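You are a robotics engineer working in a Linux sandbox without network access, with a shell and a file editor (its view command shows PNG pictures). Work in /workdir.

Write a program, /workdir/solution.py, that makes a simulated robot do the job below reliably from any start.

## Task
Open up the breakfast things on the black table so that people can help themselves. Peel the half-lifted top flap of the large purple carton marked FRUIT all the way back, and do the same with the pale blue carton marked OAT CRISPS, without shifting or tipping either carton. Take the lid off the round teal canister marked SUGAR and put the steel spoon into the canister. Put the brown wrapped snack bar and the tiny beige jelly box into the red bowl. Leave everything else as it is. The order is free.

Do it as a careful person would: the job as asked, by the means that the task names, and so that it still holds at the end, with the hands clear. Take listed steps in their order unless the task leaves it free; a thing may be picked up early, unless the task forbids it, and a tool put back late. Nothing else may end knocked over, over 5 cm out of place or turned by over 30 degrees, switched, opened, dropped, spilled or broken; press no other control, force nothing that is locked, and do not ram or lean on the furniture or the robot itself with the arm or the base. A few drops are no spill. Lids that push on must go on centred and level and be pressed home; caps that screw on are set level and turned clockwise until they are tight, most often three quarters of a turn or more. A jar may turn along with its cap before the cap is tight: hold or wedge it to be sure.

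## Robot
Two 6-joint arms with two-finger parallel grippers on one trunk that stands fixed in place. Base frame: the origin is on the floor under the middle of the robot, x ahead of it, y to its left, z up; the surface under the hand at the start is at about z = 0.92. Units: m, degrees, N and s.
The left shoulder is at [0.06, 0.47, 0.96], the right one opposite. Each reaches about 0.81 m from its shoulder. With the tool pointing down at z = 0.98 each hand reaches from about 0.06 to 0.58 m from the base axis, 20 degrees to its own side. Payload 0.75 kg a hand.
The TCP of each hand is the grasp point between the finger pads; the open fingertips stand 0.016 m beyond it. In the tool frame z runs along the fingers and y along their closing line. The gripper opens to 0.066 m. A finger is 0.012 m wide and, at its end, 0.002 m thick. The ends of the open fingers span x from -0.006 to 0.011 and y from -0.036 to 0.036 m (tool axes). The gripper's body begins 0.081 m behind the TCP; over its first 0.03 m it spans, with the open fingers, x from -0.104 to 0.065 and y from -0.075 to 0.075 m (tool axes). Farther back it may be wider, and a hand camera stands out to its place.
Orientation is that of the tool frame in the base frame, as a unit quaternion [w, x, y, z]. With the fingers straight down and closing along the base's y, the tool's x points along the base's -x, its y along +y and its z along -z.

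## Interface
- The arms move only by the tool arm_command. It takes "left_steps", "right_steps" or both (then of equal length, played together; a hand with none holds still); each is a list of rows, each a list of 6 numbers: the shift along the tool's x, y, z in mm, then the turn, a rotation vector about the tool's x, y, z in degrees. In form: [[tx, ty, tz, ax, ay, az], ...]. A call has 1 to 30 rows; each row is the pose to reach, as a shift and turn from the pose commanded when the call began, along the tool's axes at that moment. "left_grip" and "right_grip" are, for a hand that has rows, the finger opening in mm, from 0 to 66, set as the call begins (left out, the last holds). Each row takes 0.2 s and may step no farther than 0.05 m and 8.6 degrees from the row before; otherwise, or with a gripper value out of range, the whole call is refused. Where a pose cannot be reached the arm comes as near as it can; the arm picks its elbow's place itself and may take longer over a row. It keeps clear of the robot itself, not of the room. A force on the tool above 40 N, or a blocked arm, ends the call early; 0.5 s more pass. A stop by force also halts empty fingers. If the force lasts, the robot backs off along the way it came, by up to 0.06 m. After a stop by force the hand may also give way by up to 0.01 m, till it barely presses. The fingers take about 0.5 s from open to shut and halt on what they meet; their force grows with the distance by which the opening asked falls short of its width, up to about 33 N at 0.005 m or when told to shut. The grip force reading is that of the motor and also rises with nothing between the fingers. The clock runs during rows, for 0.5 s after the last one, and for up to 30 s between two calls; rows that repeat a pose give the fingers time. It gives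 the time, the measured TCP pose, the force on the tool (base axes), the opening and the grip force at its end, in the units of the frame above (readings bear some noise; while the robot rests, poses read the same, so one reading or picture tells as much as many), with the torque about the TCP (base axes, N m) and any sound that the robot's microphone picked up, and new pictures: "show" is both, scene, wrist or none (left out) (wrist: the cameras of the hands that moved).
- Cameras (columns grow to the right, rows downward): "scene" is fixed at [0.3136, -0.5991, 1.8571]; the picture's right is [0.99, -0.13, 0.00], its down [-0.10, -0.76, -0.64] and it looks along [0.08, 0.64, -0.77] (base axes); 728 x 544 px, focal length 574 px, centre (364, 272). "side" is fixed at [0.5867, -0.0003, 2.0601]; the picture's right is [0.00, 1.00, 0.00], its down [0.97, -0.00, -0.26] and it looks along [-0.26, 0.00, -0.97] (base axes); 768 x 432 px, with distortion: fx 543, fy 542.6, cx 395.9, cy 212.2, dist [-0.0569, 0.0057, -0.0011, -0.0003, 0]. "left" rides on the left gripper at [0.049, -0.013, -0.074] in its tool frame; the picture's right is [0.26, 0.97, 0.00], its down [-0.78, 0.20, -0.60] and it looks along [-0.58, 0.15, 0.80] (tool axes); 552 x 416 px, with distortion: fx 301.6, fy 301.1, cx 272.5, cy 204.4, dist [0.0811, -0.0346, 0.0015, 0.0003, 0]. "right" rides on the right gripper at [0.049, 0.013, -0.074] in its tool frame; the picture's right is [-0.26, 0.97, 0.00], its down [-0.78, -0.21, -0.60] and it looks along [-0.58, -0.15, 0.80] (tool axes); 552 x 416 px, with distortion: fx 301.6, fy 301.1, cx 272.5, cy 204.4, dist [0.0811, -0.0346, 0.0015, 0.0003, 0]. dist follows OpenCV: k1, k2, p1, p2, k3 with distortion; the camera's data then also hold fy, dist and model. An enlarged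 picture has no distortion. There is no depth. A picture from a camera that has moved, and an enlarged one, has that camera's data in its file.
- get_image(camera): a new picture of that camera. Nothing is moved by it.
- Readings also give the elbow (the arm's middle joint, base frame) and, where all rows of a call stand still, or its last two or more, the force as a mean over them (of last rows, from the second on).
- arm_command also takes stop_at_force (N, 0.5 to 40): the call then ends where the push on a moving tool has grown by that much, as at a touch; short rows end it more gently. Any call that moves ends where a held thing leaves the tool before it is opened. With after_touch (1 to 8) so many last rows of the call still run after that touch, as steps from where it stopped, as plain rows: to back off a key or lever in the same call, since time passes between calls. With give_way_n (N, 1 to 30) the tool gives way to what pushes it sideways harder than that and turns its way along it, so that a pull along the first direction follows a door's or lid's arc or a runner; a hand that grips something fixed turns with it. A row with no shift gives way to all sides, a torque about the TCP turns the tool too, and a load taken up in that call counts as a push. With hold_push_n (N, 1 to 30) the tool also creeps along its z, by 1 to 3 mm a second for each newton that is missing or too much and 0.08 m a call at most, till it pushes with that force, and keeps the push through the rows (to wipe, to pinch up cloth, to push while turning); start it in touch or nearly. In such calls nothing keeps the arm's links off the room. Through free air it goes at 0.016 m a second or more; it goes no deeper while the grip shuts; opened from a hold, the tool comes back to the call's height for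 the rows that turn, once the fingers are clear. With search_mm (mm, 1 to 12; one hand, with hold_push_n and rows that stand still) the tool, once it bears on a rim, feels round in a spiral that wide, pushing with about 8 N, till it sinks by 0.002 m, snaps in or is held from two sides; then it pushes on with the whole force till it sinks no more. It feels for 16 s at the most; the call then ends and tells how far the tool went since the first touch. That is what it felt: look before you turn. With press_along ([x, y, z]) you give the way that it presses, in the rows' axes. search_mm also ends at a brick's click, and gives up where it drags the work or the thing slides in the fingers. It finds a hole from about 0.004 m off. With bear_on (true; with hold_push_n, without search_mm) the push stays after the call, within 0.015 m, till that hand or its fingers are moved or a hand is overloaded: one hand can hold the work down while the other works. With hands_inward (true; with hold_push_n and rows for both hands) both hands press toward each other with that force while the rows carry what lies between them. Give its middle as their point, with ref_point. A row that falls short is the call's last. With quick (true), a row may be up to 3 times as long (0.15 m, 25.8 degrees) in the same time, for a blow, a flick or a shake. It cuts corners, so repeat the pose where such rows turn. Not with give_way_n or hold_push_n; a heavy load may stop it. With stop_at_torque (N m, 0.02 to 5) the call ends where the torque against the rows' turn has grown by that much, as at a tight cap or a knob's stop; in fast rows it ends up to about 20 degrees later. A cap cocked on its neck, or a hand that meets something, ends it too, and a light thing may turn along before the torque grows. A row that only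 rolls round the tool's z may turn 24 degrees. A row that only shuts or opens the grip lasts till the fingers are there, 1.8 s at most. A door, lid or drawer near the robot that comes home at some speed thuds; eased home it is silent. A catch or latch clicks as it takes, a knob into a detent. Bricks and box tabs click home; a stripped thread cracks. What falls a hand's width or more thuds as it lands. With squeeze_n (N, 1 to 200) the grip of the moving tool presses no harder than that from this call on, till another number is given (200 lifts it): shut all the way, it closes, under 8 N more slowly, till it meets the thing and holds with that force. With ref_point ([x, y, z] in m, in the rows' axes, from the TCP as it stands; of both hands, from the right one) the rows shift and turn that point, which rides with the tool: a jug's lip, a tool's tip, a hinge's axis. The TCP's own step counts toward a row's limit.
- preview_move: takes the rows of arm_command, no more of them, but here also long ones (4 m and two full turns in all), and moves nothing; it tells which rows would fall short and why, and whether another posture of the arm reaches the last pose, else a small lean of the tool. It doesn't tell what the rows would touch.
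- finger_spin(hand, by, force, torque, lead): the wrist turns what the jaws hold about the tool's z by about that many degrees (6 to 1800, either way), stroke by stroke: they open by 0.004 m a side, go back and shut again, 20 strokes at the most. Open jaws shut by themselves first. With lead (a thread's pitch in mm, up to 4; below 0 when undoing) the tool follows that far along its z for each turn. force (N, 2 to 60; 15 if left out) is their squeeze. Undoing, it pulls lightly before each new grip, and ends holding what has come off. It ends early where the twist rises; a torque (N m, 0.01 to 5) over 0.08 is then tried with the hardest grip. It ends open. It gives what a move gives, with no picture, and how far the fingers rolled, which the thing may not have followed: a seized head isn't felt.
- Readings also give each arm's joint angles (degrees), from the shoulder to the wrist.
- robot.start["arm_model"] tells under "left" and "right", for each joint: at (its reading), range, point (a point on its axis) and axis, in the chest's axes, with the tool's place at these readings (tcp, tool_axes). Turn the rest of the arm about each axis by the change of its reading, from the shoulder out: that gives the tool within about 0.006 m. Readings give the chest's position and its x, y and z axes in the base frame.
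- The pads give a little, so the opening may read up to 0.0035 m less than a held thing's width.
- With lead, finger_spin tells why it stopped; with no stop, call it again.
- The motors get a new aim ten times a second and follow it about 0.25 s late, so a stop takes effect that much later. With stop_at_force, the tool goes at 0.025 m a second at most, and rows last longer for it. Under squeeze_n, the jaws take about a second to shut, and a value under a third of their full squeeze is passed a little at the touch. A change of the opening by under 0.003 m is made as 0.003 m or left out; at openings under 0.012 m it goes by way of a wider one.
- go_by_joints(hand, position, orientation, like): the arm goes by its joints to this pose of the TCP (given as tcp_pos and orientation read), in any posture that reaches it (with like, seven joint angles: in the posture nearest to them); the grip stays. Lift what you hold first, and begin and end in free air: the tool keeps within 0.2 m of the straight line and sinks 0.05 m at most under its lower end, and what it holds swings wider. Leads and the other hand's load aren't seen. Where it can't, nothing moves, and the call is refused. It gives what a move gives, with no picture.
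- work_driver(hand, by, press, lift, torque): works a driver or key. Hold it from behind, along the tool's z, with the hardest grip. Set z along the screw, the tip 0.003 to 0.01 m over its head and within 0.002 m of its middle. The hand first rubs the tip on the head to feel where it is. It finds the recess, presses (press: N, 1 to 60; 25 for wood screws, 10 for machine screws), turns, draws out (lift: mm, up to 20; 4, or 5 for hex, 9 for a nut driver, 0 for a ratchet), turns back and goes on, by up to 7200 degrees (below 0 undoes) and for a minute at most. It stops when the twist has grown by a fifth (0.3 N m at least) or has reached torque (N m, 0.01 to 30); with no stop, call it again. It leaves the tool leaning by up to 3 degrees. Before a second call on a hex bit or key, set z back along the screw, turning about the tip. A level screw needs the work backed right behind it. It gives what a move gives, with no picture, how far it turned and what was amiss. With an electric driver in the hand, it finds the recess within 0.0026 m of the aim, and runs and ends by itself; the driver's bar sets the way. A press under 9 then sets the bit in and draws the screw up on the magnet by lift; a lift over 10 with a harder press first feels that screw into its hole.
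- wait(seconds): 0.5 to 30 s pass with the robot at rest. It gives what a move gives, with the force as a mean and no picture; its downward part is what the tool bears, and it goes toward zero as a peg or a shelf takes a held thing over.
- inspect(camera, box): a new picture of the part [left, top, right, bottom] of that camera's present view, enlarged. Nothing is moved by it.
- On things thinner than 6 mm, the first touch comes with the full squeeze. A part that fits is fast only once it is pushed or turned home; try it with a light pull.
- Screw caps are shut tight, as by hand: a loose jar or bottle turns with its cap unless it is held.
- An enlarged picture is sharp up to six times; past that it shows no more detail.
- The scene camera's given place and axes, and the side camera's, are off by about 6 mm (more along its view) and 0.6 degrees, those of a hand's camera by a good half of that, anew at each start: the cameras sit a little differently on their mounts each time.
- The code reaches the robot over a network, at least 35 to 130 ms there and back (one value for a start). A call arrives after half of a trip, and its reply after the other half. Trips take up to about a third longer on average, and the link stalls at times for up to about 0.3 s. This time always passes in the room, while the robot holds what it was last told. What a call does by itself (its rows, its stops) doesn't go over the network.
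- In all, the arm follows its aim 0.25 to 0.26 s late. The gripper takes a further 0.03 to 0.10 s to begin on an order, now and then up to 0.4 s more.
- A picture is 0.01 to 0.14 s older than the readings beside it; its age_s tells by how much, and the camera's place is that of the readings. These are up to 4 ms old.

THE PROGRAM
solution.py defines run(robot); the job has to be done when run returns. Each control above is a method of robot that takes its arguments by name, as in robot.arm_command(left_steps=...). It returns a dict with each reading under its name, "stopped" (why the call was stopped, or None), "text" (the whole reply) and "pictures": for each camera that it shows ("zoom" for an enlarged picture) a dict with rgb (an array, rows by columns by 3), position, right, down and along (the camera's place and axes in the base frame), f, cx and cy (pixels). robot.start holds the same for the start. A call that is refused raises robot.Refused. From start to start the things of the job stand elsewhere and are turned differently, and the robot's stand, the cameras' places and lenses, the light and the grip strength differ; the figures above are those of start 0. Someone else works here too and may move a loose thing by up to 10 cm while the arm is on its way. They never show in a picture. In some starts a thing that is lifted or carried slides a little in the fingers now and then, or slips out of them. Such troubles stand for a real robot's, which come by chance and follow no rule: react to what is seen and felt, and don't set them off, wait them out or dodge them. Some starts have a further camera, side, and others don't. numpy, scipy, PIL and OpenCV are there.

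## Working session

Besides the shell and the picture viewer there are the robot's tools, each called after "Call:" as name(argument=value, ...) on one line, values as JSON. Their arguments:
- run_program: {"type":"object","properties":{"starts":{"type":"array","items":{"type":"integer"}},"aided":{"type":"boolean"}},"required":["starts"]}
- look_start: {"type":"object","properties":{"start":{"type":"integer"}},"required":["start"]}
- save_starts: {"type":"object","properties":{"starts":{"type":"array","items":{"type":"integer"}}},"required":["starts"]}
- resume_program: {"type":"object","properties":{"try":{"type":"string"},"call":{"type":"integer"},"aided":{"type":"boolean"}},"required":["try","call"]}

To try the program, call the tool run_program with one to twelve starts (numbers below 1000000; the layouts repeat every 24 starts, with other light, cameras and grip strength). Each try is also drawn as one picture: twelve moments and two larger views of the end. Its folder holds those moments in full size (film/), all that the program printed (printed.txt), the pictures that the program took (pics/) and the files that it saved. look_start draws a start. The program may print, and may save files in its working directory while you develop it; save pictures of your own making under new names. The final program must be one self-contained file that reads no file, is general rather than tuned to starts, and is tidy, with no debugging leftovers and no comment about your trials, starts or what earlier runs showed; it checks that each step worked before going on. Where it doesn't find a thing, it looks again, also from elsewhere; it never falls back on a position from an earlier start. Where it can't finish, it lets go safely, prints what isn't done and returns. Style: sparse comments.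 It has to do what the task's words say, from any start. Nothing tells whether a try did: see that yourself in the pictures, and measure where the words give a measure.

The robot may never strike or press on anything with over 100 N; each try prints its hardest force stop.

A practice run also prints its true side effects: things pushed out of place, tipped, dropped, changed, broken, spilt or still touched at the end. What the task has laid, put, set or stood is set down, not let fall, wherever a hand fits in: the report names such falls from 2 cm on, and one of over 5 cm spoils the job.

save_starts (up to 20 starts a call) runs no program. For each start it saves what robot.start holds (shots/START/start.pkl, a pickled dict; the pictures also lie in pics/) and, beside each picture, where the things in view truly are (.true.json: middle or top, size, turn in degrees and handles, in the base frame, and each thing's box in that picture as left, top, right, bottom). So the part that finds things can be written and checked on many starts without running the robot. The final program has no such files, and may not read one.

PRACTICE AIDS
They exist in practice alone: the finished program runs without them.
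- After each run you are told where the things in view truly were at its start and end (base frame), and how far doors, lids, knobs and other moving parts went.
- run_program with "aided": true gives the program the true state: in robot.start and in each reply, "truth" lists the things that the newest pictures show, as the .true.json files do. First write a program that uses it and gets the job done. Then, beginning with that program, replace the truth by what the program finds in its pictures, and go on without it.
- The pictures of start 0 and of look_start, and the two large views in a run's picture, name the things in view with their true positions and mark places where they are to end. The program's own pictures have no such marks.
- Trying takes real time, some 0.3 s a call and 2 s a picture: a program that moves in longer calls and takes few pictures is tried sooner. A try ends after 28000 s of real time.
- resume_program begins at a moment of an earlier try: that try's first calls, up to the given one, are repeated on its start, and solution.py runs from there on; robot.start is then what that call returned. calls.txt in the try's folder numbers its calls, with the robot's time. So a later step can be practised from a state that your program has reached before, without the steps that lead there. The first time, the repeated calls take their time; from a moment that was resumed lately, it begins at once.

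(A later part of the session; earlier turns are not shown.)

```bash
cd /workdir; tail -n +126 view/survey.txt | cut -c1-260
```

```text
lid
   0 {'centre': [0.386, 0.162, 1.063], 'size': [0.112, 0.112, 0.044], 'yaw': 76.0, 'foot_top_z': [1.041, 1.085], 'handles': [[0.386, 0.162, 1.08]]}
   1 {'centre': [0.364, 0.15, 1.063], 'size': [0.112, 0.112, 0.044], 'yaw': -11.0, 'foot_top_z': [1.041, 1.085], 'handles': [[0.364, 0.15, 1.08]]}
   2 {'centre': [0.434, 0.149, 1.063], 'size': [0.112, 0.112, 0.044], 'yaw': -89.0, 'foot_top_z': [1.041, 1.085], 'handles': [[0.434, 0.149, 1.08]]}
   3 {'centre': [0.417, 0.153, 1.063], 'size': [0.112, 0.112, 0.044], 'yaw': 3.0, 'foot_top_z': [1.041, 1.085], 'handles': [[0.417, 0.153, 1.08]]}
   4 {'centre': [0.371, 0.13, 1.063], 'size': [0.112, 0.112, 0.044], 'yaw': -159.0, 'foot_top_z': [1.041, 1.085], 'handles': [[0.371, 0.13, 1.08]]}
   5 None
   6 {'centre': [0.393, 0.056, 1.063], 'size': [0.112, 0.112, 0.044], 'yaw': -163.0, 'foot_top_z': [1.041, 1.085], 'handles': [[0.393, 0.056, 1.08]]}
   7 None
   8 None
   9 {'centre': [0.364, 0.1, 1.063], 'size': [0.112, 0.112, 0.044], 'yaw': -11.0, 'foot_top_z': [1.041, 1.085], 'handles': [[0.364, 0.1, 1.08]]}
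   10 None
   11 None
   12 {'centre': [0.369, 0.059, 1.063], 'size': [0.112, 0.112, 0.044], 'yaw': -79.0, 'foot_top_z': [1.041, 1.085], 'handles': [[0.369, 0.059, 1.08]]}
   13 {'centre': [0.334, 0.085, 1.063], 'size': [0.112, 0.112, 0.044], 'yaw': 7.0, 'foot_top_z': [1.041, 1.085], 'handles': [[0.334, 0.085, 1.08]]}
   14 None
   15 {'centre': [0.331, 0.101, 1.063], 'size': [0.112, 0.112, 0.044], 'yaw': 86.0, 'foot_top_z': [1.041, 1.085], 'handles': [[0.331, 0.101, 1.08]]}
   16 {'centre': [0.448, 0.057, 1.063], 'size': [0.112, 0.112, 0.044], 'yaw': -175.0, 'foot_top_z': [1.041, 1.085], 'handles': [[0.448, 0.057, 1.08]]}
   17 {'centre': [0.45, 0.082, 1.063], 'size': [0.112, 0.112, 0.044], 'yaw': 177.0, 'foot_top_z': [1.041, 1.085], 'handles': [[0.45, 0.082, 1.08]]}
   18 {'centre': [0.423, 0.093, 1.063], 'size': [0.112, 0.112, 0.044], 'yaw': -168.0, 'foot_top_z': [1.041, 1.085], 'handles': [[0.423, 0.093, 1.08]]}
   19 None
   20 None
   21 {'centre': [0.385, 0.081, 1.063], 'size': [0.112, 0.112, 0.044], 'yaw': 176.0, 'foot_top_z': [1.041, 1.085], 'handles': [[0.385, 0.081, 1.08]]}
   22 {'centre': [0.442, 0.108, 1.063], 'size': [0.112, 0.112, 0.044], 'yaw': -6.0, 'foot_top_z': [1.041, 1.085], 'handles': [[0.442, 0.108, 1.08]]}
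   23 None
spoon
   0 {'centre': [0.343, 0.324, 0.929], 'size': [0.189, 0.039, 0.018], 'yaw': 164.0, 'foot_top_z': [0.92, 0.938], 'handles': [[0.368, 0.317, 0.928]]}
   1 {'centre': [0.357, 0.392, 0.929], 'size': [0.189, 0.039, 0.018], 'yaw': -130.0, 'foot_top_z': [0.92, 0.938], 'handles': [[0.374, 0.412, 0.928]]}
   2 {'centre': [0.444, 0.359, 0.929], 'size': [0.189, 0.039, 0.018], 'yaw': -91.0, 'foot_top_z': [0.92, 0.938], 'handles': [[0.444, 0.385, 0.928]]}
   3 {'centre': [0.401, 0.288, 0.929], 'size': [0.189, 0.039, 0.018], 'yaw': 4.0, 'foot_top_z': [0.92, 0.938], 'handles': [[0.375, 0.286, 0.928]]}
   4 {'centre': [0.351, 0.26, 0.929], 'size': [0.189, 0.039, 0.018], 'yaw': 11.0, 'foot_top_z': [0.92, 0.938], 'handles': [[0.325, 0.255, 0.928]]}
   5 {'centre': [0.413, 0.188, 0.929], 'size': [0.189, 0.039, 0.018], 'yaw': -171.0, 'foot_top_z': [0.92, 0.938], 'handles': [[0.439, 0.192, 0.928]]}
   6 {'centre': [0.4, 0.245, 0.929], 'size': [0.189, 0.039, 0.018], 'yaw': -5.0, 'foot_top_z': [0.92, 0.938], 'handles': [[0.374, 0.247, 0.928]]}
   7 {'centre': [0.425, 0.13, 0.929], 'size': [0.189, 0.039, 0.018], 'yaw': 0.0, 'foot_top_z': [0.92, 0.938], 'handles': [[0.399, 0.13, 0.928]]}
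   8 {'centre': [0.353, 0.143, 0.929], 'size': [0.189, 0.039, 0.018], 'yaw': -179.0, 'foot_top_z': [0.92, 0.938], 'handles': [[0.379, 0.143, 0.928]]}
   9 {'centre': [0.41, 0.3, 0.929], 'size': [0.189, 0.039, 0.018], 'yaw': 143.0, 'foot_top_z': [0.92, 0.938], 'handles': [[0.431, 0.284, 0.928]]}
   10 {'centre': [0.342, 0.276, 0.929], 'size': [0.189, 0.039, 0.018], 'yaw': 158.0, 'foot_top_z': [0.92, 0.938], 'handles': [[0.366, 0.266, 0.928]]}
   11 {'centre': [0.408, 0.167, 0.929], 'size': [0.189, 0.039, 0.018], 'yaw': 24.0, 'foot_top_z': [0.92, 0.938], 'handles': [[0.384, 0.156, 0.928]]}
   12 {'centre': [0.379, 0.319, 0.929], 'size': [0.189, 0.039, 0.018], 'yaw': -115.0, 'foot_top_z': [0.92, 0.938], 'handles': [[0.39, 0.343, 0.928]]}
   13 {'centre': [0.388, 0.254, 0.929], 'size': [0.189, 0.039, 0.018], 'yaw': 86.0, 'foot_top_z': [0.92, 0.938], 'handles': [[0.386, 0.228, 0.928]]}
   14 {'centre': [0.458, 0.192, 0.929], 'size': [0.189, 0.039, 0.018], 'yaw': -40.0, 'foot_top_z': [0.92, 0.938], 'handles': [[0.438, 0.209, 0.928]]}
   15 {'centre': [0.405, 0.287, 0.929], 'size': [0.189, 0.039, 0.018], 'yaw': -170.0, 'foot_top_z': [0.92, 0.938], 'handles': [[0.431, 0.292, 0.928]]}
   16 {'centre': [0.335, 0.251, 0.929], 'size': [0.189, 0.039, 0.018], 'yaw': 140.0, 'foot_top_z': [0.92, 0.938], 'handles': [[0.355, 0.234, 0.928]]}
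   17 {'centre': [0.399, 0.253, 0.929], 'size': [0.189, 0.039, 0.018], 'yaw': 39.0, 'foot_top_z': [0.92, 0.938], 'handles': [[0.379, 0.236, 0.928]]}
   18 {'centre': [0.347, 0.266, 0.929], 'size': [0.189, 0.039, 0.018], 'yaw': -1.0, 'foot_top_z': [0.92, 0.938], 'handles': [[0.321, 0.266, 0.928]]}
   19 {'centre': [0.446, 0.327, 0.929], 'size': [0.189, 0.039, 0.018], 'yaw': 162.0, 'foot_top_z': [0.92, 0.938], 'handles': [[0.471, 0.319, 0.928]]}
   20 {'centre': [0.314, 0.237, 0.929], 'size': [0.189, 0.039, 0.018], 'yaw': 63.0, 'foot_top_z': [0.92, 0.938], 'handles': [[0.302, 0.214, 0.928]]}
   21 {'centre': [0.4, 0.25, 0.929], 'size': [0.189, 0.039, 0.018], 'yaw': 153.0, 'foot_top_z': [0.92, 0.938], 'handles': [[0.423, 0.238, 0.928]]}
   22 {'centre': [0.41, 0.274, 0.929], 'size': [0.189, 0.039, 0.018], 'yaw': 46.0, 'foot_top_z': [0.92, 0.938], 'handles': [[0.392, 0.255, 0.928]]}
   23 {'centre': [0.369, 0.174, 0.929], 'size': [0.189, 0.039, 0.018], 'yaw': 23.0, 'foot_top_z': [0.92, 0.938], 'handles': [[0.345, 0.164, 0.928]]}
bowl
   0 {'centre': [0.364, -0.055, 0.946], 'size': [0.148, 0.144, 0.051], 'yaw': 172.0, 'foot_top_z': [0.92, 0.971]}
   1 {'centre': [0.357, -0.012, 0.946], 'size': [0.148, 0.144, 0.051], 'yaw': -86.0, 'foot_top_z': [0.92, 0.971]}
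   2 {'centre': [0.376, -0.009, 0.946], 'size': [0.148, 0.144, 0.051], 'yaw': 172.0, 'foot_top_z': [0.92, 0.971]}
   3 {'centre': [0.384, -0.049, 0.946], 'size': [0.148, 0.144, 0.051], 'yaw': 166.0, 'foot_top_z': [0.92, 0.971]}
   4 {'centre': [0.431, -0.075, 0.946], 'size': [0.148, 0.144, 0.051], 'yaw': 4.0, 'foot_top_z': [0.92, 0.971]}
   5 {'centre': [0.406, -0.2, 0.946], 'size': [0.148, 0.144, 0.051], 'yaw': -180.0, 'foot_top_z': [0.92, 0.971]}
   6 {'centre': [0.432, -0.122, 0.946], 'size': [0.148, 0.144, 0.051], 'yaw': -75.0, 'foot_top_z': [0.92, 0.971]}
   7 {'centre': [0.455, -0.159, 0.946], 'size': [0.148, 0.144, 0.051], 'yaw': 98.0, 'foot_top_z': [0.92, 0.971]}
   8 {'centre': [0.352, -0.185, 0.946], 'size': [0.148, 0.144, 0.051], 'yaw': 7.0, 'foot_top_z': [0.92, 0.971]}
   9 {'centre': [0.409, -0.095, 0.946], 'size': [0.148, 0.144, 0.051], 'yaw': -7.0, 'foot_top_z': [0.92, 0.971]}
   10 {'centre': [0.362, -0.144, 0.946], 'size': [0.148, 0.144, 0.051], 'yaw': 98.0, 'foot_top_z': [0.92, 0.971]}
   11 {'centre': [0.416, -0.14, 0.946], 'size': [0.148, 0.144, 0.051], 'yaw': -175.0, 'foot_top_z': [0.92, 0.971]}
   12 {'centre': [0.381, -0.096, 0.946], 'size': [0.148, 0.144, 0.051], 'yaw': 94.0, 'foot_top_z': [0.92, 0.971]}
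   13 {'centre': [0.39, -0.093, 0.946], 'size': [0.148, 0.144, 0.051], 'yaw': -90.0, 'foot_top_z': [0.92, 0.971]}
   14 {'centre': [0.44, -0.117, 0.946], 'size': [0.148, 0.144, 0.051], 'yaw': -90.0, 'foot_top_z': [0.92, 0.971]}
   15 {'centre': [0.394, -0.048, 0.946], 'size': [0.148, 0.144, 0.051], 'yaw': -88.0, 'foot_top_z': [0.92, 0.971]}
   16 {'centre': [0.372, -0.104, 0.946], 'size': [0.148, 0.144, 0.051], 'yaw': -6.0, 'foot_top_z': [0.92, 0.971]}
   17 {'centre': [0.41, -0.09, 0.946], 'size': [0.148, 0.144, 0.051], 'yaw': -90.0, 'foot_top_z': [0.92, 0.971]}
   18 {'centre': [0.329, -0.099, 0.946], 'size': [0.148, 0.144, 0.051], 'yaw': 94.0, 'foot_top_z': [0.92, 0.971]}
   19 {'centre': [0.39, -0.08, 0.946], 'size': [0.148, 0.144, 0.051], 'yaw': -90.0, 'foot_top_z': [0.92, 0.971]}
   20 {'centre': [0.408, -0.126, 0.946], 'size': [0.148, 0.144, 0.051], 'yaw': 80.0, 'foot_top_z': [0.92, 0.971]}
   21 {'centre': [0.446, -0.09, 0.946], 'size': [0.148, 0.144, 0.051], 'yaw': -167.0, 'foot_top_z': [0.92, 0.971]}
   22 {'centre': [0.426, -0.059, 0.946], 'size': [0.148, 0.144, 0.051], 'yaw': -80.0, 'foot_top_z': [0.92, 0.971]}
   23 {'centre': [0.353, -0.133, 0.946], 'size': [0.148, 0.144, 0.051], 'yaw': 80.0, 'foot_top_z': [0.92, 0.971]}
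snack bar
   0 {'centre': [0.341, -0.225, 0.931], 'size': [0.125, 0.034, 0.021], 'yaw': 60.0, 'foot_top_z': [0.92, 0.941]}
   1 {'centre': [0.37, -0.167, 0.931], 'size': [0.125, 0.034, 0.021], 'yaw': -13.0, 'foot_top_z': [0.92, 0.941]}
   2 {'centre': [0.345, -0.193, 0.931], 'size': [0.125, 0.034, 0.021], 'yaw': 74.0, 'foot_top_z': [0.92, 0.941]}
   3 {'centre': [0.314, -0.204, 0.931], 'size': [0.125, 0.034, 0.021], 'yaw': -140.0, 'foot_top_z': [0.92, 0.941]}
   4 {'centre': [0.295, -0.18, 0.931], 'size': [0.125, 0.034, 0.021], 'yaw': 99.0, 'foot_top_z': [0.92, 0.941]}
   5 {'centre': [0.366, -0.323, 0.931], 'size': [0.125, 0.034, 0.021], 'yaw': -177.0, 'foot_top_z': [0.92, 0.941]}
   6 {'centre': [0.422, -0.39, 0.931], 'size': [0.125, 0.034, 0.021], 'yaw': -94.0, 'foot_top_z': [0.92, 0.941]}
   7 {'centre': [0.339, -0.364, 0.931], 'size': [0.125, 0.034, 0.021], 'yaw': 74.0, 'foot_top_z': [0.92, 0.941]}
   8 {'centre': [0.38, -0.296, 0.931], 'size': [0.125, 0.034, 0.021], 'yaw': 0.0, 'foot_top_z': [0.92, 0.941]}
   9 {'centre': [0.357, -0.251, 0.931], 'size': [0.125, 0.034, 0.021], 'yaw': -155.0, 'foot_top_z': [0.92, 0.941]}
   10 {'centre': [0.378, -0.337, 0.931], 'size': [0.125, 0.034, 0.021], 'yaw': -118.0, 'foot_top_z': [0.92, 0.941]}
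   11 {'centre': [0.417, -0.289, 0.931], 'size': [0.125, 0.034, 0.021], 'yaw': -169.0, 'foot_top_z': [0.92, 0.941]}
   12 {'centre': [0.382, -0.261, 0.931], 'size': [0.125, 0.034, 0.021], 'yaw': -106.0, 'foot_top_z': [0.92, 0.941]}
   13 {'centre': [0.339, -0.218, 0.931], 'size': [0.125, 0.034, 0.021], 'yaw': 15.0, 'foot_top_z': [0.92, 0.941]}
   14 {'centre': [0.437, -0.284, 0.931], 'size': [0.125, 0.034, 0.021], 'yaw': 100.0, 'foot_top_z': [0.92, 0.941]}
   15 {'centre': [0.354, -0.209, 0.931], 'size': [0.125, 0.034, 0.021], 'yaw': -158.0, 'foot_top_z': [0.92, 0.941]}
   16 {'centre': [0.453, -0.32, 0.931], 'size': [0.125, 0.034, 0.021], 'yaw': -2.0, 'foot_top_z': [0.92, 0.941]}
   17 {'centre': [0.372, -0.253, 0.931], 'size': [0.125, 0.034, 0.021], 'yaw': 160.0, 'foot_top_z': [0.92, 0.941]}
   18 {'centre': [0.359, -0.23, 0.931], 'size': [0.125, 0.034, 0.021], 'yaw': 161.0, 'foot_top_z': [0.92, 0.941]}
   19 {'centre': [0.425, -0.322, 0.931], 'size': [0.125, 0.034, 0.021], 'yaw': -159.0, 'foot_top_z': [0.92, 0.941]}
   20 {'centre': [0.411, -0.335, 0.931], 'size': [0.125, 0.034, 0.021], 'yaw': -76.0, 'foot_top_z': [0.92, 0.941]}
   21 {'centre': [0.397, -0.324, 0.931], 'size': [0.125, 0.034, 0.021], 'yaw': 137.0, 'foot_top_z': [0.92, 0.941]}
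   22 {'centre': [0.402, -0.305, 0.931], 'size': [0.125, 0.034, 0.021], 'yaw': 38.0, 'foot_top_z': [0.92, 0.941]}
   23 {'centre': [0.312, -0.378, 0.931], 'size': [0.125, 0.034, 0.021], 'yaw': 89.0, 'foot_top_z': [0.92, 0.941]}
jelly box
   0 {'centre': [0.565, -0.3, 0.945], 'size': [0.054, 0.029, 0.05], 'yaw': -176.0, 'foot_top_z': [0.92, 0.97]}
   1 {'centre': [0.434, -0.291, 0.945], 'size': [0.054, 0.029, 0.05], 'yaw': 28.0, 'foot_top_z': [0.92, 0.97]}
   2 {'centre': [0.566, -0.304, 0.945], 'size': [0.054, 0.029, 0.05], 'yaw': 17.0, 'foot_top_z': [0.92, 0.97]}
   3 {'centre': [0.606, -0.251, 0.945], 'size': [0.054, 0.029, 0.05], 'yaw': 79.0, 'foot_top_z': [0.92, 0.97]}
   4 {'centre': [0.38, -0.25, 0.945], 'size': [0.054, 0.029, 0.05], 'yaw': -80.0, 'foot_top_z': [0.92, 0.97]}
   5 {'centre': [0.388, -0.404, 0.945], 'size': [0.054, 0.029, 0.05], 'yaw': 47.0, 'foot_top_z': [0.92, 0.97]}
   6 {'centre': [0.418, -0.27, 0.945], 'size': [0.054, 0.029, 0.05], 'yaw': 13.0, 'foot_top_z': [0.92, 0.97]}
   7 {'centre': [0.461, -0.39, 0.945], 'size': [0.054, 0.029, 0.05], 'yaw': -2.0, 'foot_top_z': [0.92, 0.97]}
   8 {'centre': [0.41, -0.389, 0.945], 'size': [0.054, 0.029, 0.05], 'yaw': 82.0, 'foot_top_z': [0.92, 0.97]}
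   9 {'centre': [0.469, -0.328, 0.945], 'size': [0.054, 0.029, 0.05], 'yaw': 109.0, 'foot_top_z': [0.92, 0.97]}
   10 {'centre': [0.6, -0.306, 0.945], 'size': [0.054, 0.029, 0.05], 'yaw': -18.0, 'foot_top_z': [0.92, 0.97]}
   11 {'centre': [0.525, -0.355, 0.945], 'size': [0.054, 0.029, 0.05], 'yaw': -5.0, 'foot_top_z': [0.92, 0.97]}
   12 {'centre': [0.49, -0.304, 0.945], 'size': [0.054, 0.029, 0.05], 'yaw': -10.0, 'foot_top_z': [0.92, 0.97]}
   13 {'centre': [0.45, -0.263, 0.945], 'size': [0.054, 0.029, 0.05], 'yaw': -94.0, 'foot_top_z': [0.92, 0.97]}
   14 {'centre': [0.505, -0.362, 0.945], 'size': [0.054, 0.029, 0.05], 'yaw': 65.0, 'foot_top_z': [0.92, 0.97]}
   15 {'centre': [0.354, -0.291, 0.945], 'size': [0.054, 0.029, 0.05], 'yaw': 61.0, 'foot_top_z': [0.92, 0.97]}
   16 {'centre': [0.485, -0.383, 0.945], 'size': [0.054, 0.029, 0.05], 'yaw': 67.0, 'foot_top_z': [0.92, 0.97]}
   17 {'centre': [0.592, -0.272, 0.945], 'size': [0.054, 0.029, 0.05], 'yaw': -64.0, 'foot_top_z': [0.92, 0.97]}
   18 {'centre': [0.551, -0.311, 0.945], 'size': [0.054, 0.029, 0.05], 'yaw': 104.0, 'foot_top_z': [0.92, 0.97]}
   19 {'centre': [0.46, -0.2, 0.945], 'size': [0.054, 0.029, 0.05], 'yaw': -119.0, 'foot_top_z': [0.92, 0.97]}
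   20 {'centre': [0.623, -0.27, 0.945], 'size': [0.054, 0.029, 0.05], 'yaw': -72.0, 'foot_top_z': [0.92, 0.97]}
   21 {'centre': [0.671, -0.203, 0.945], 'size': [0.054, 0.029, 0.05], 'yaw': 8.0, 'foot_top_z': [0.92, 0.97]}
   22 {'centre': [0.5, -0.227, 0.945], 'size': [0.054, 0.029, 0.05], 'yaw': -80.0, 'foot_top_z': [0.92, 0.97]}
   23 {'centre': [0.589, -0.309, 0.945], 'size': [0.054, 0.029, 0.05], 'yaw': 173.0, 'foot_top_z': [0.92, 0.97]}
0 ['scene', 'right', 'left', 'side'] [0.3007, 0.4702, 1.1578] [0.3008, -0.4706, 1.1585] [0.0002, 0.0001, 0.96] [ 0.3136 -0.5991  1.8571] [ 0.0833  0.6375 -0.7659] 574.3 (544, 728, 3)
1 ['scene', 'right', 'left', 'side'] [0.3002, 0.47, 1.1579] [0.3003, -0.4699, 1.1582] [-0.0001, 0.0001, 0.9601] [-0.1018  0.8972  2.0242] [ 0.3351 -0.6077 -0.72  ] 714.7 (544, 728, 3)
2 ['scene', 'right', 'left', 'side'] [0.3, 0.4699, 1.1578] [0.3004, -0.4705, 1.1584] [0.0001, -0.0, 0.9601] [ 0.1606 -0.5974  1.8611] [ 0.2859  0.619  -0.7315] 617.9 (544, 728, 3)
3 ['scene', 'right', 'left', 'side'] [0.3007, 0.4695, 1.1579] [0.3001, -0.4699, 1.1585] [0.0001, 0.0001, 0.96] [-0.2611  0.6251  2.0622] [ 0.4951 -0.4756 -0.7271] 747.3 (544, 728, 3)
4 ['scene', 'right', 'left', 'side'] [0.3003, 0.4706, 1.1579] [0.3004, -0.4704, 1.158] [0.0001, 0.0, 0.9603] [-0.151   0.4719  1.7547] [ 0.5279 -0.5096 -0.6794] 589.9 (544, 728, 3)
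5 ['scene', 'right', 'left', 'side'] [0.3005, 0.47, 1.1579] [0.3003, -0.4696, 1.1582] [0.0001, -0.0001, 0.9598] [0.1099 0.4706 1.9059] [ 0.2503 -0.5565 -0.7923] 608.5 (544, 728, 3)
6 ['scene', 'right', 'left', 'side'] [0.3005, 0.4704, 1.1585] [0.3007, -0.4695, 1.1589] [-0.0, -0.0001, 0.9601] [0.1554 0.5    1.9309] [ 0.2446 -0.5205 -0.8181] 601.6 (544, 728, 3)
7 ['scene', 'right', 'left', 'side'] [0.3004, 0.4696, 1.1582] [0.3006, -0.4702, 1.1578] [-0.0, 0.0002, 0.9601] [0.5531 0.6126 1.8435] [-0.2068 -0.6633 -0.7192] 747.3 (544, 728, 3)
8 ['scene', 'right', 'left', 'side'] [0.3003, 0.4699, 1.1581] [0.3007, -0.4696, 1.1586] [0.0001, -0.0001, 0.9602] [-0.2999 -0.8401  1.8238] [ 0.5356  0.6372 -0.5541] 747.3 (544, 728, 3)
9 ['scene', 'right', 'left', 'side'] [0.3002, 0.4699, 1.158] [0.3002, -0.4701, 1.1582] [-0.0001, 0.0, 0.9599] [-0.0787  0.5321  1.7683] [ 0.4941 -0.5326 -0.6872] 589.4 (544, 728, 3)
10 ['scene', 'right', 'left', 'side'] [0.3002, 0.4703, 1.1578] [0.3004, -0.4699, 1.1584] [0.0, 0.0001, 0.9598] [ 0.5958 -0.5401  1.8752] [-0.2387  0.4858 -0.8408] 546.3 (544, 728, 3)
11 ['scene', 'right', 'left', 'side'] [0.3001, 0.4701, 1.158] [0.3007, -0.4702, 1.1581] [0.0, 0.0001, 0.9599] [0.0137 0.6287 1.7141] [ 0.4121 -0.6404 -0.6482] 536.6 (544, 728, 3)
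12 ['scene', 'right', 'left', 'side'] [0.3006, 0.4704, 1.158] [0.3002, -0.4698, 1.1582] [-0.0, -0.0, 0.9601] [ 0.8342 -0.4091  1.8532] [-0.4851  0.396  -0.7797] 597.5 (544, 728, 3)
13 ['scene', 'right', 'left', 'side'] [0.3001, 0.4697, 1.1581] [0.3001, -0.4705, 1.1582] [-0.0001, 0.0001, 0.9601] [ 0.7005 -0.6256  1.7366] [-0.4012  0.6178 -0.6763] 621.1 (544, 728, 3)
14 ['scene', 'right', 'left', 'side'] [0.3001, 0.4697, 1.1583] [0.3007, -0.4706, 1.1582] [0.0001, 0.0, 0.96] [0.1042 0.9718 1.9391] [ 0.2588 -0.7716 -0.5811] 747.3 (544, 728, 3)
15 ['scene', 'right', 'left', 'side'] [0.3003, 0.4704, 1.1579] [0.3002, -0.4701, 1.1584] [-0.0, 0.0002, 0.9599] [0.1742 0.5779 1.8531] [ 0.1831 -0.6028 -0.7766] 595.5 (544, 728, 3)
16 ['scene', 'right', 'left', 'side'] [0.3005, 0.4704, 1.1574] [0.3007, -0.4703, 1.1583] [0.0001, 0.0001, 0.96] [-0.0196  0.6196  1.7019] [ 0.4287 -0.6428 -0.6348] 554.8 (544, 728, 3)
17 ['scene', 'right', 'left', 'side'] [0.3002, 0.4703, 1.1581] [0.3005, -0.4699, 1.1582] [-0.0001, -0.0002, 0.96] [0.957  0.1142 1.9144] [-0.5974 -0.0869 -0.7972] 632.0 (544, 728, 3)
18 ['scene', 'right', 'left', 'side'] [0.3005, 0.4706, 1.1581] [0.3004, -0.4697, 1.1587] [-0.0001, 0.0001, 0.9602] [-0.1587 -0.6399  2.1183] [ 0.4479  0.4632 -0.7648] 747.3 (544, 728, 3)
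19 ['scene', 'right', 'left', 'side'] [0.3003, 0.4705, 1.1579] [0.3002, -0.4704, 1.158] [-0.0001, -0.0001, 0.96] [0.6142 0.7734 1.5978] [-0.2875 -0.7781 -0.5585] 573.3 (544, 728, 3)
20 ['scene', 'right', 'left', 'side'] [0.3003, 0.4703, 1.1583] [0.3007, -0.4696, 1.1584] [-0.0001, -0.0001, 0.9599] [ 0.774  -0.7011  1.6192] [-0.4623  0.654  -0.5988] 558.2 (544, 728, 3)
21 ['scene', 'right', 'left', 'side'] [0.3002, 0.4699, 1.1579] [0.3009, -0.47, 1.1585] [0.0002, -0.0001, 0.96] [ 0.7233 -0.7515  1.6172] [-0.376   0.7248 -0.5774] 575.6 (544, 728, 3)
22 ['scene', 'right', 'left', 'side'] [0.3004, 0.4695, 1.1582] [0.3006, -0.4698, 1.1586] [-0.0, 0.0002, 0.96] [0.5431 0.585  1.8704] [-0.1588 -0.552  -0.8186] 657.0 (544, 728, 3)
23 ['scene', 'right', 'left', 'side'] [0.3004, 0.47, 1.158] [0.3002, -0.4698, 1.1588] [-0.0, -0.0001, 0.9601] [ 0.905  -0.5244  1.7452] [-0.5792  0.4197 -0.6989] 557.3 (544, 728, 3)
0 [('sponge', [0.57, -0.495, 0.936]), ('raisin box', [0.347, -0.788, 0.987]), ('camera power brick', [0.595, 0.385, 0.935]), ('shortbread box', [0.583, -0.675, 0.957]), ('can of soup', [0.478, -0.79, 0.975])]
1 [('raisin box', [0.347, -0.688, 0.987]), ('can of soup', [0.478, -0.69, 0.975]), ('sponge', [0.57, -0.395, 0.936]), ('shortbread box', [0.583, -0.575, 0.957]), ('camera power brick', [0.595, 0.485, 0.935]), ('rice cake box', [0.365, -0.816, 1.005])]
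2 [('raisin box', [0.347, -0.688, 0.987]), ('can of soup', [0.478, -0.69, 0.975]), ('sponge', [0.57, -0.395, 0.936]), ('shortbread box', [0.583, -0.575, 0.957]), ('camera power brick', [0.595, 0.485, 0.935]), ('rice cake box', [0.365, -0.816, 1.005])]
3 [('sponge', [0.57, -0.495, 0.936]), ('raisin box', [0.347, -0.788, 0.987]), ('camera power brick', [0.595, 0.385, 0.935]), ('shortbread box', [0.583, -0.675, 0.957]), ('can of soup', [0.478, -0.79, 0.975]), ('right table drawer', [0.425, -0.58, 0.781])]
4 [('sponge', [0.57, -0.495, 0.936]), ('raisin box', [0.347, -0.788, 0.987]), ('camera power brick', [0.595, 0.385, 0.935]), ('shortbread box', [0.583, -0.675, 0.957]), ('can of soup', [0.478, -0.79, 0.975]), ('right table drawer', [0.425, -0.58, 0.781])]
5 [('raisin box', [0.347, -0.688, 0.987]), ('can of soup', [0.478, -0.69, 0.975]), ('sponge', [0.57, -0.395, 0.936]), ('shortbread box', [0.583, -0.575, 0.957]), ('camera power brick', [0.595, 0.485, 0.935]), ('rice cake box', [0.365, -0.816, 1.005]), ('right 
6 [('raisin box', [0.397, -0.688, 0.987]), ('can of soup', [0.528, -0.69, 0.975]), ('rice cake box', [0.415, -0.816, 1.005]), ('sponge', [0.62, -0.395, 0.936]), ('shortbread box', [0.633, -0.575, 0.957]), ('camera power brick', [0.645, 0.485, 0.935]), ('right 
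7 [('sponge', [0.57, -0.495, 0.936]), ('raisin box', [0.347, -0.788, 0.987]), ('camera power brick', [0.595, 0.385, 0.935]), ('shortbread box', [0.583, -0.675, 0.957]), ('can of soup', [0.478, -0.79, 0.975]), ('right table drawer', [0.425, -0.58, 0.781]), ('ca
8 [('raisin box', [0.347, -0.688, 0.987]), ('can of soup', [0.478, -0.69, 0.975]), ('sponge', [0.57, -0.395, 0.936]), ('shortbread box', [0.583, -0.575, 0.957]), ('camera power brick', [0.595, 0.485, 0.935]), ('rice cake box', [0.365, -0.816, 1.005]), ('right 
9 [('raisin box', [0.347, -0.588, 0.987]), ('can of soup', [0.478, -0.59, 0.975]), ('rice cake box', [0.365, -0.716, 1.005]), ('shortbread box', [0.583, -0.475, 0.957]), ('camera power brick', [0.595, 0.585, 0.935]), ('sponge', [0.57, -0.295, 0.936]), ('can of
10 [('raisin box', [0.347, -0.688, 0.987]), ('can of soup', [0.478, -0.69, 0.975]), ('sponge', [0.57, -0.395, 0.936]), ('shortbread box', [0.583, -0.575, 0.957]), ('camera power brick', [0.595, 0.485, 0.935]), ('rice cake box', [0.365, -0.816, 1.005]), ('right
11 [('sponge', [0.62, -0.545, 0.936]), ('raisin box', [0.397, -0.838, 0.987]), ('camera power brick', [0.645, 0.335, 0.935]), ('camera mains cord', [0.466, 0.424, 0.761]), ('right table drawer', [0.475, -0.63, 0.781])]
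12 [('raisin box', [0.397, -0.738, 0.987]), ('sponge', [0.62, -0.445, 0.936]), ('can of soup', [0.528, -0.74, 0.975]), ('camera power brick', [0.645, 0.435, 0.935]), ('shortbread box', [0.633, -0.625, 0.957]), ('right table drawer', [0.475, -0.53, 0.781]), ('c
13 [('sponge', [0.57, -0.495, 0.936]), ('raisin box', [0.347, -0.788, 0.987]), ('camera power brick', [0.595, 0.385, 0.935]), ('shortbread box', [0.583, -0.675, 0.957]), ('can of soup', [0.478, -0.79, 0.975]), ('right table drawer', [0.425, -0.58, 0.781]), ('c
14 [('sponge', [0.62, -0.545, 0.936]), ('raisin box', [0.397, -0.838, 0.987]), ('camera power brick', [0.645, 0.335, 0.935]), ('camera mains cord', [0.466, 0.424, 0.761]), ('right table drawer', [0.475, -0.63, 0.781])]
15 [('raisin box', [0.347, -0.688, 0.987]), ('can of soup', [0.478, -0.69, 0.975]), ('sponge', [0.57, -0.395, 0.936]), ('shortbread box', [0.583, -0.575, 0.957]), ('camera power brick', [0.595, 0.485, 0.935]), ('rice cake box', [0.365, -0.816, 1.005]), ('right
16 [('sponge', [0.57, -0.495, 0.936]), ('raisin box', [0.347, -0.788, 0.987]), ('camera power brick', [0.595, 0.385, 0.935]), ('shortbread box', [0.583, -0.675, 0.957]), ('can of soup', [0.478, -0.79, 0.975]), ('right table drawer', [0.425, -0.58, 0.781]), ('c
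17 [('raisin box', [0.397, -0.738, 0.987]), ('sponge', [0.62, -0.445, 0.936]), ('can of soup', [0.528, -0.74, 0.975]), ('camera power brick', [0.645, 0.435, 0.935]), ('shortbread box', [0.633, -0.625, 0.957]), ('right table drawer', [0.475, -0.53, 0.781])]
18 [('sponge', [0.57, -0.495, 0.936]), ('raisin box', [0.347, -0.788, 0.987]), ('camera power brick', [0.595, 0.385, 0.935]), ('shortbread box', [0.583, -0.675, 0.957]), ('can of soup', [0.478, -0.79, 0.975]), ('right table drawer', [0.425, -0.58, 0.781])]
19 [('raisin box', [0.347, -0.588, 0.987]), ('can of soup', [0.478, -0.59, 0.975]), ('rice cake box', [0.365, -0.716, 1.005]), ('shortbread box', [0.583, -0.475, 0.957]), ('camera power brick', [0.595, 0.585, 0.935]), ('can of vegetables', [0.52, -0.725, 0.961
20 [('raisin box', [0.347, -0.688, 0.987]), ('can of soup', [0.478, -0.69, 0.975]), ('sponge', [0.57, -0.395, 0.936]), ('shortbread box', [0.583, -0.575, 0.957]), ('camera power brick', [0.595, 0.485, 0.935]), ('rice cake box', [0.365, -0.816, 1.005]), ('right
21 [('sponge', [0.62, -0.545, 0.936]), ('raisin box', [0.397, -0.838, 0.987]), ('camera power brick', [0.645, 0.335, 0.935]), ('camera mains cord', [0.466, 0.424, 0.761]), ('right table drawer', [0.475, -0.63, 0.781])]
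22 [('sponge', [0.57, -0.495, 0.936]), ('raisin box', [0.347, -0.788, 0.987]), ('camera power brick', [0.595, 0.385, 0.935]), ('shortbread box', [0.583, -0.675, 0.957]), ('can of soup', [0.478, -0.79, 0.975])]
23 [('sponge', [0.57, -0.595, 0.936]), ('camera power brick', [0.595, 0.285, 0.935]), ('camera mains cord', [0.416, 0.374, 0.761]), ('right table drawer', [0.425, -0.68, 0.781])]
```

```bash
cd /workdir; cat > dev/mont.py <<'E'
import sys
from PIL import Image, ImageDraw
def mont(files,out,cols=3,scale=1.0,labels=None):
    ims=[Image.open(f).convert('RGB') if isinstance(f,str) else Image.fromarray(f) for f in files]
    w=int(max(i.width for i in ims)*scale);h=int(max(i.height for i in ims)*scale)
    rows=(len(ims)+cols-1)//cols
    M=Image.new('RGB',(w*cols,h*rows))
    for k,i in enumerate(ims):
        i=i.resize((int(i.width*scale),int(i.height*scale)),Image.LANCZOS)
        ImageDraw.Draw(i).text((3,3),str(labels[k]) if labels else (files[k][-28:] if isinstance(files[k],str) else str(k)),fill=(255,255,0))
        M.paste(i,((k%cols)*w,(k//cols)*h))
    M.save(out)
if __name__=='__main__':
    mont(sys.argv[4:],sys.argv[1],int(sys.argv[2]),float(sys.argv[3]))
E
python3 dev/mont.py view/a.png 3 0.8 $(for s in 1 2 3 4 5 6 7 8 9; do echo shots/$s/pics/000_scene.png; done)
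python3 dev/mont.py view/b.png 3 0.8 $(for s in 10 11 12 13 14 17 19 20 21; do echo shots/$s/pics/000_scene.png; done)
python3 dev/mont.py view/c.png 3 0.8 $(for s in 1 2 3 4 5 6 7 8 9 10 11 21; do echo shots/$s/pics/000_side.png; done)
```

```text
(no output)
```

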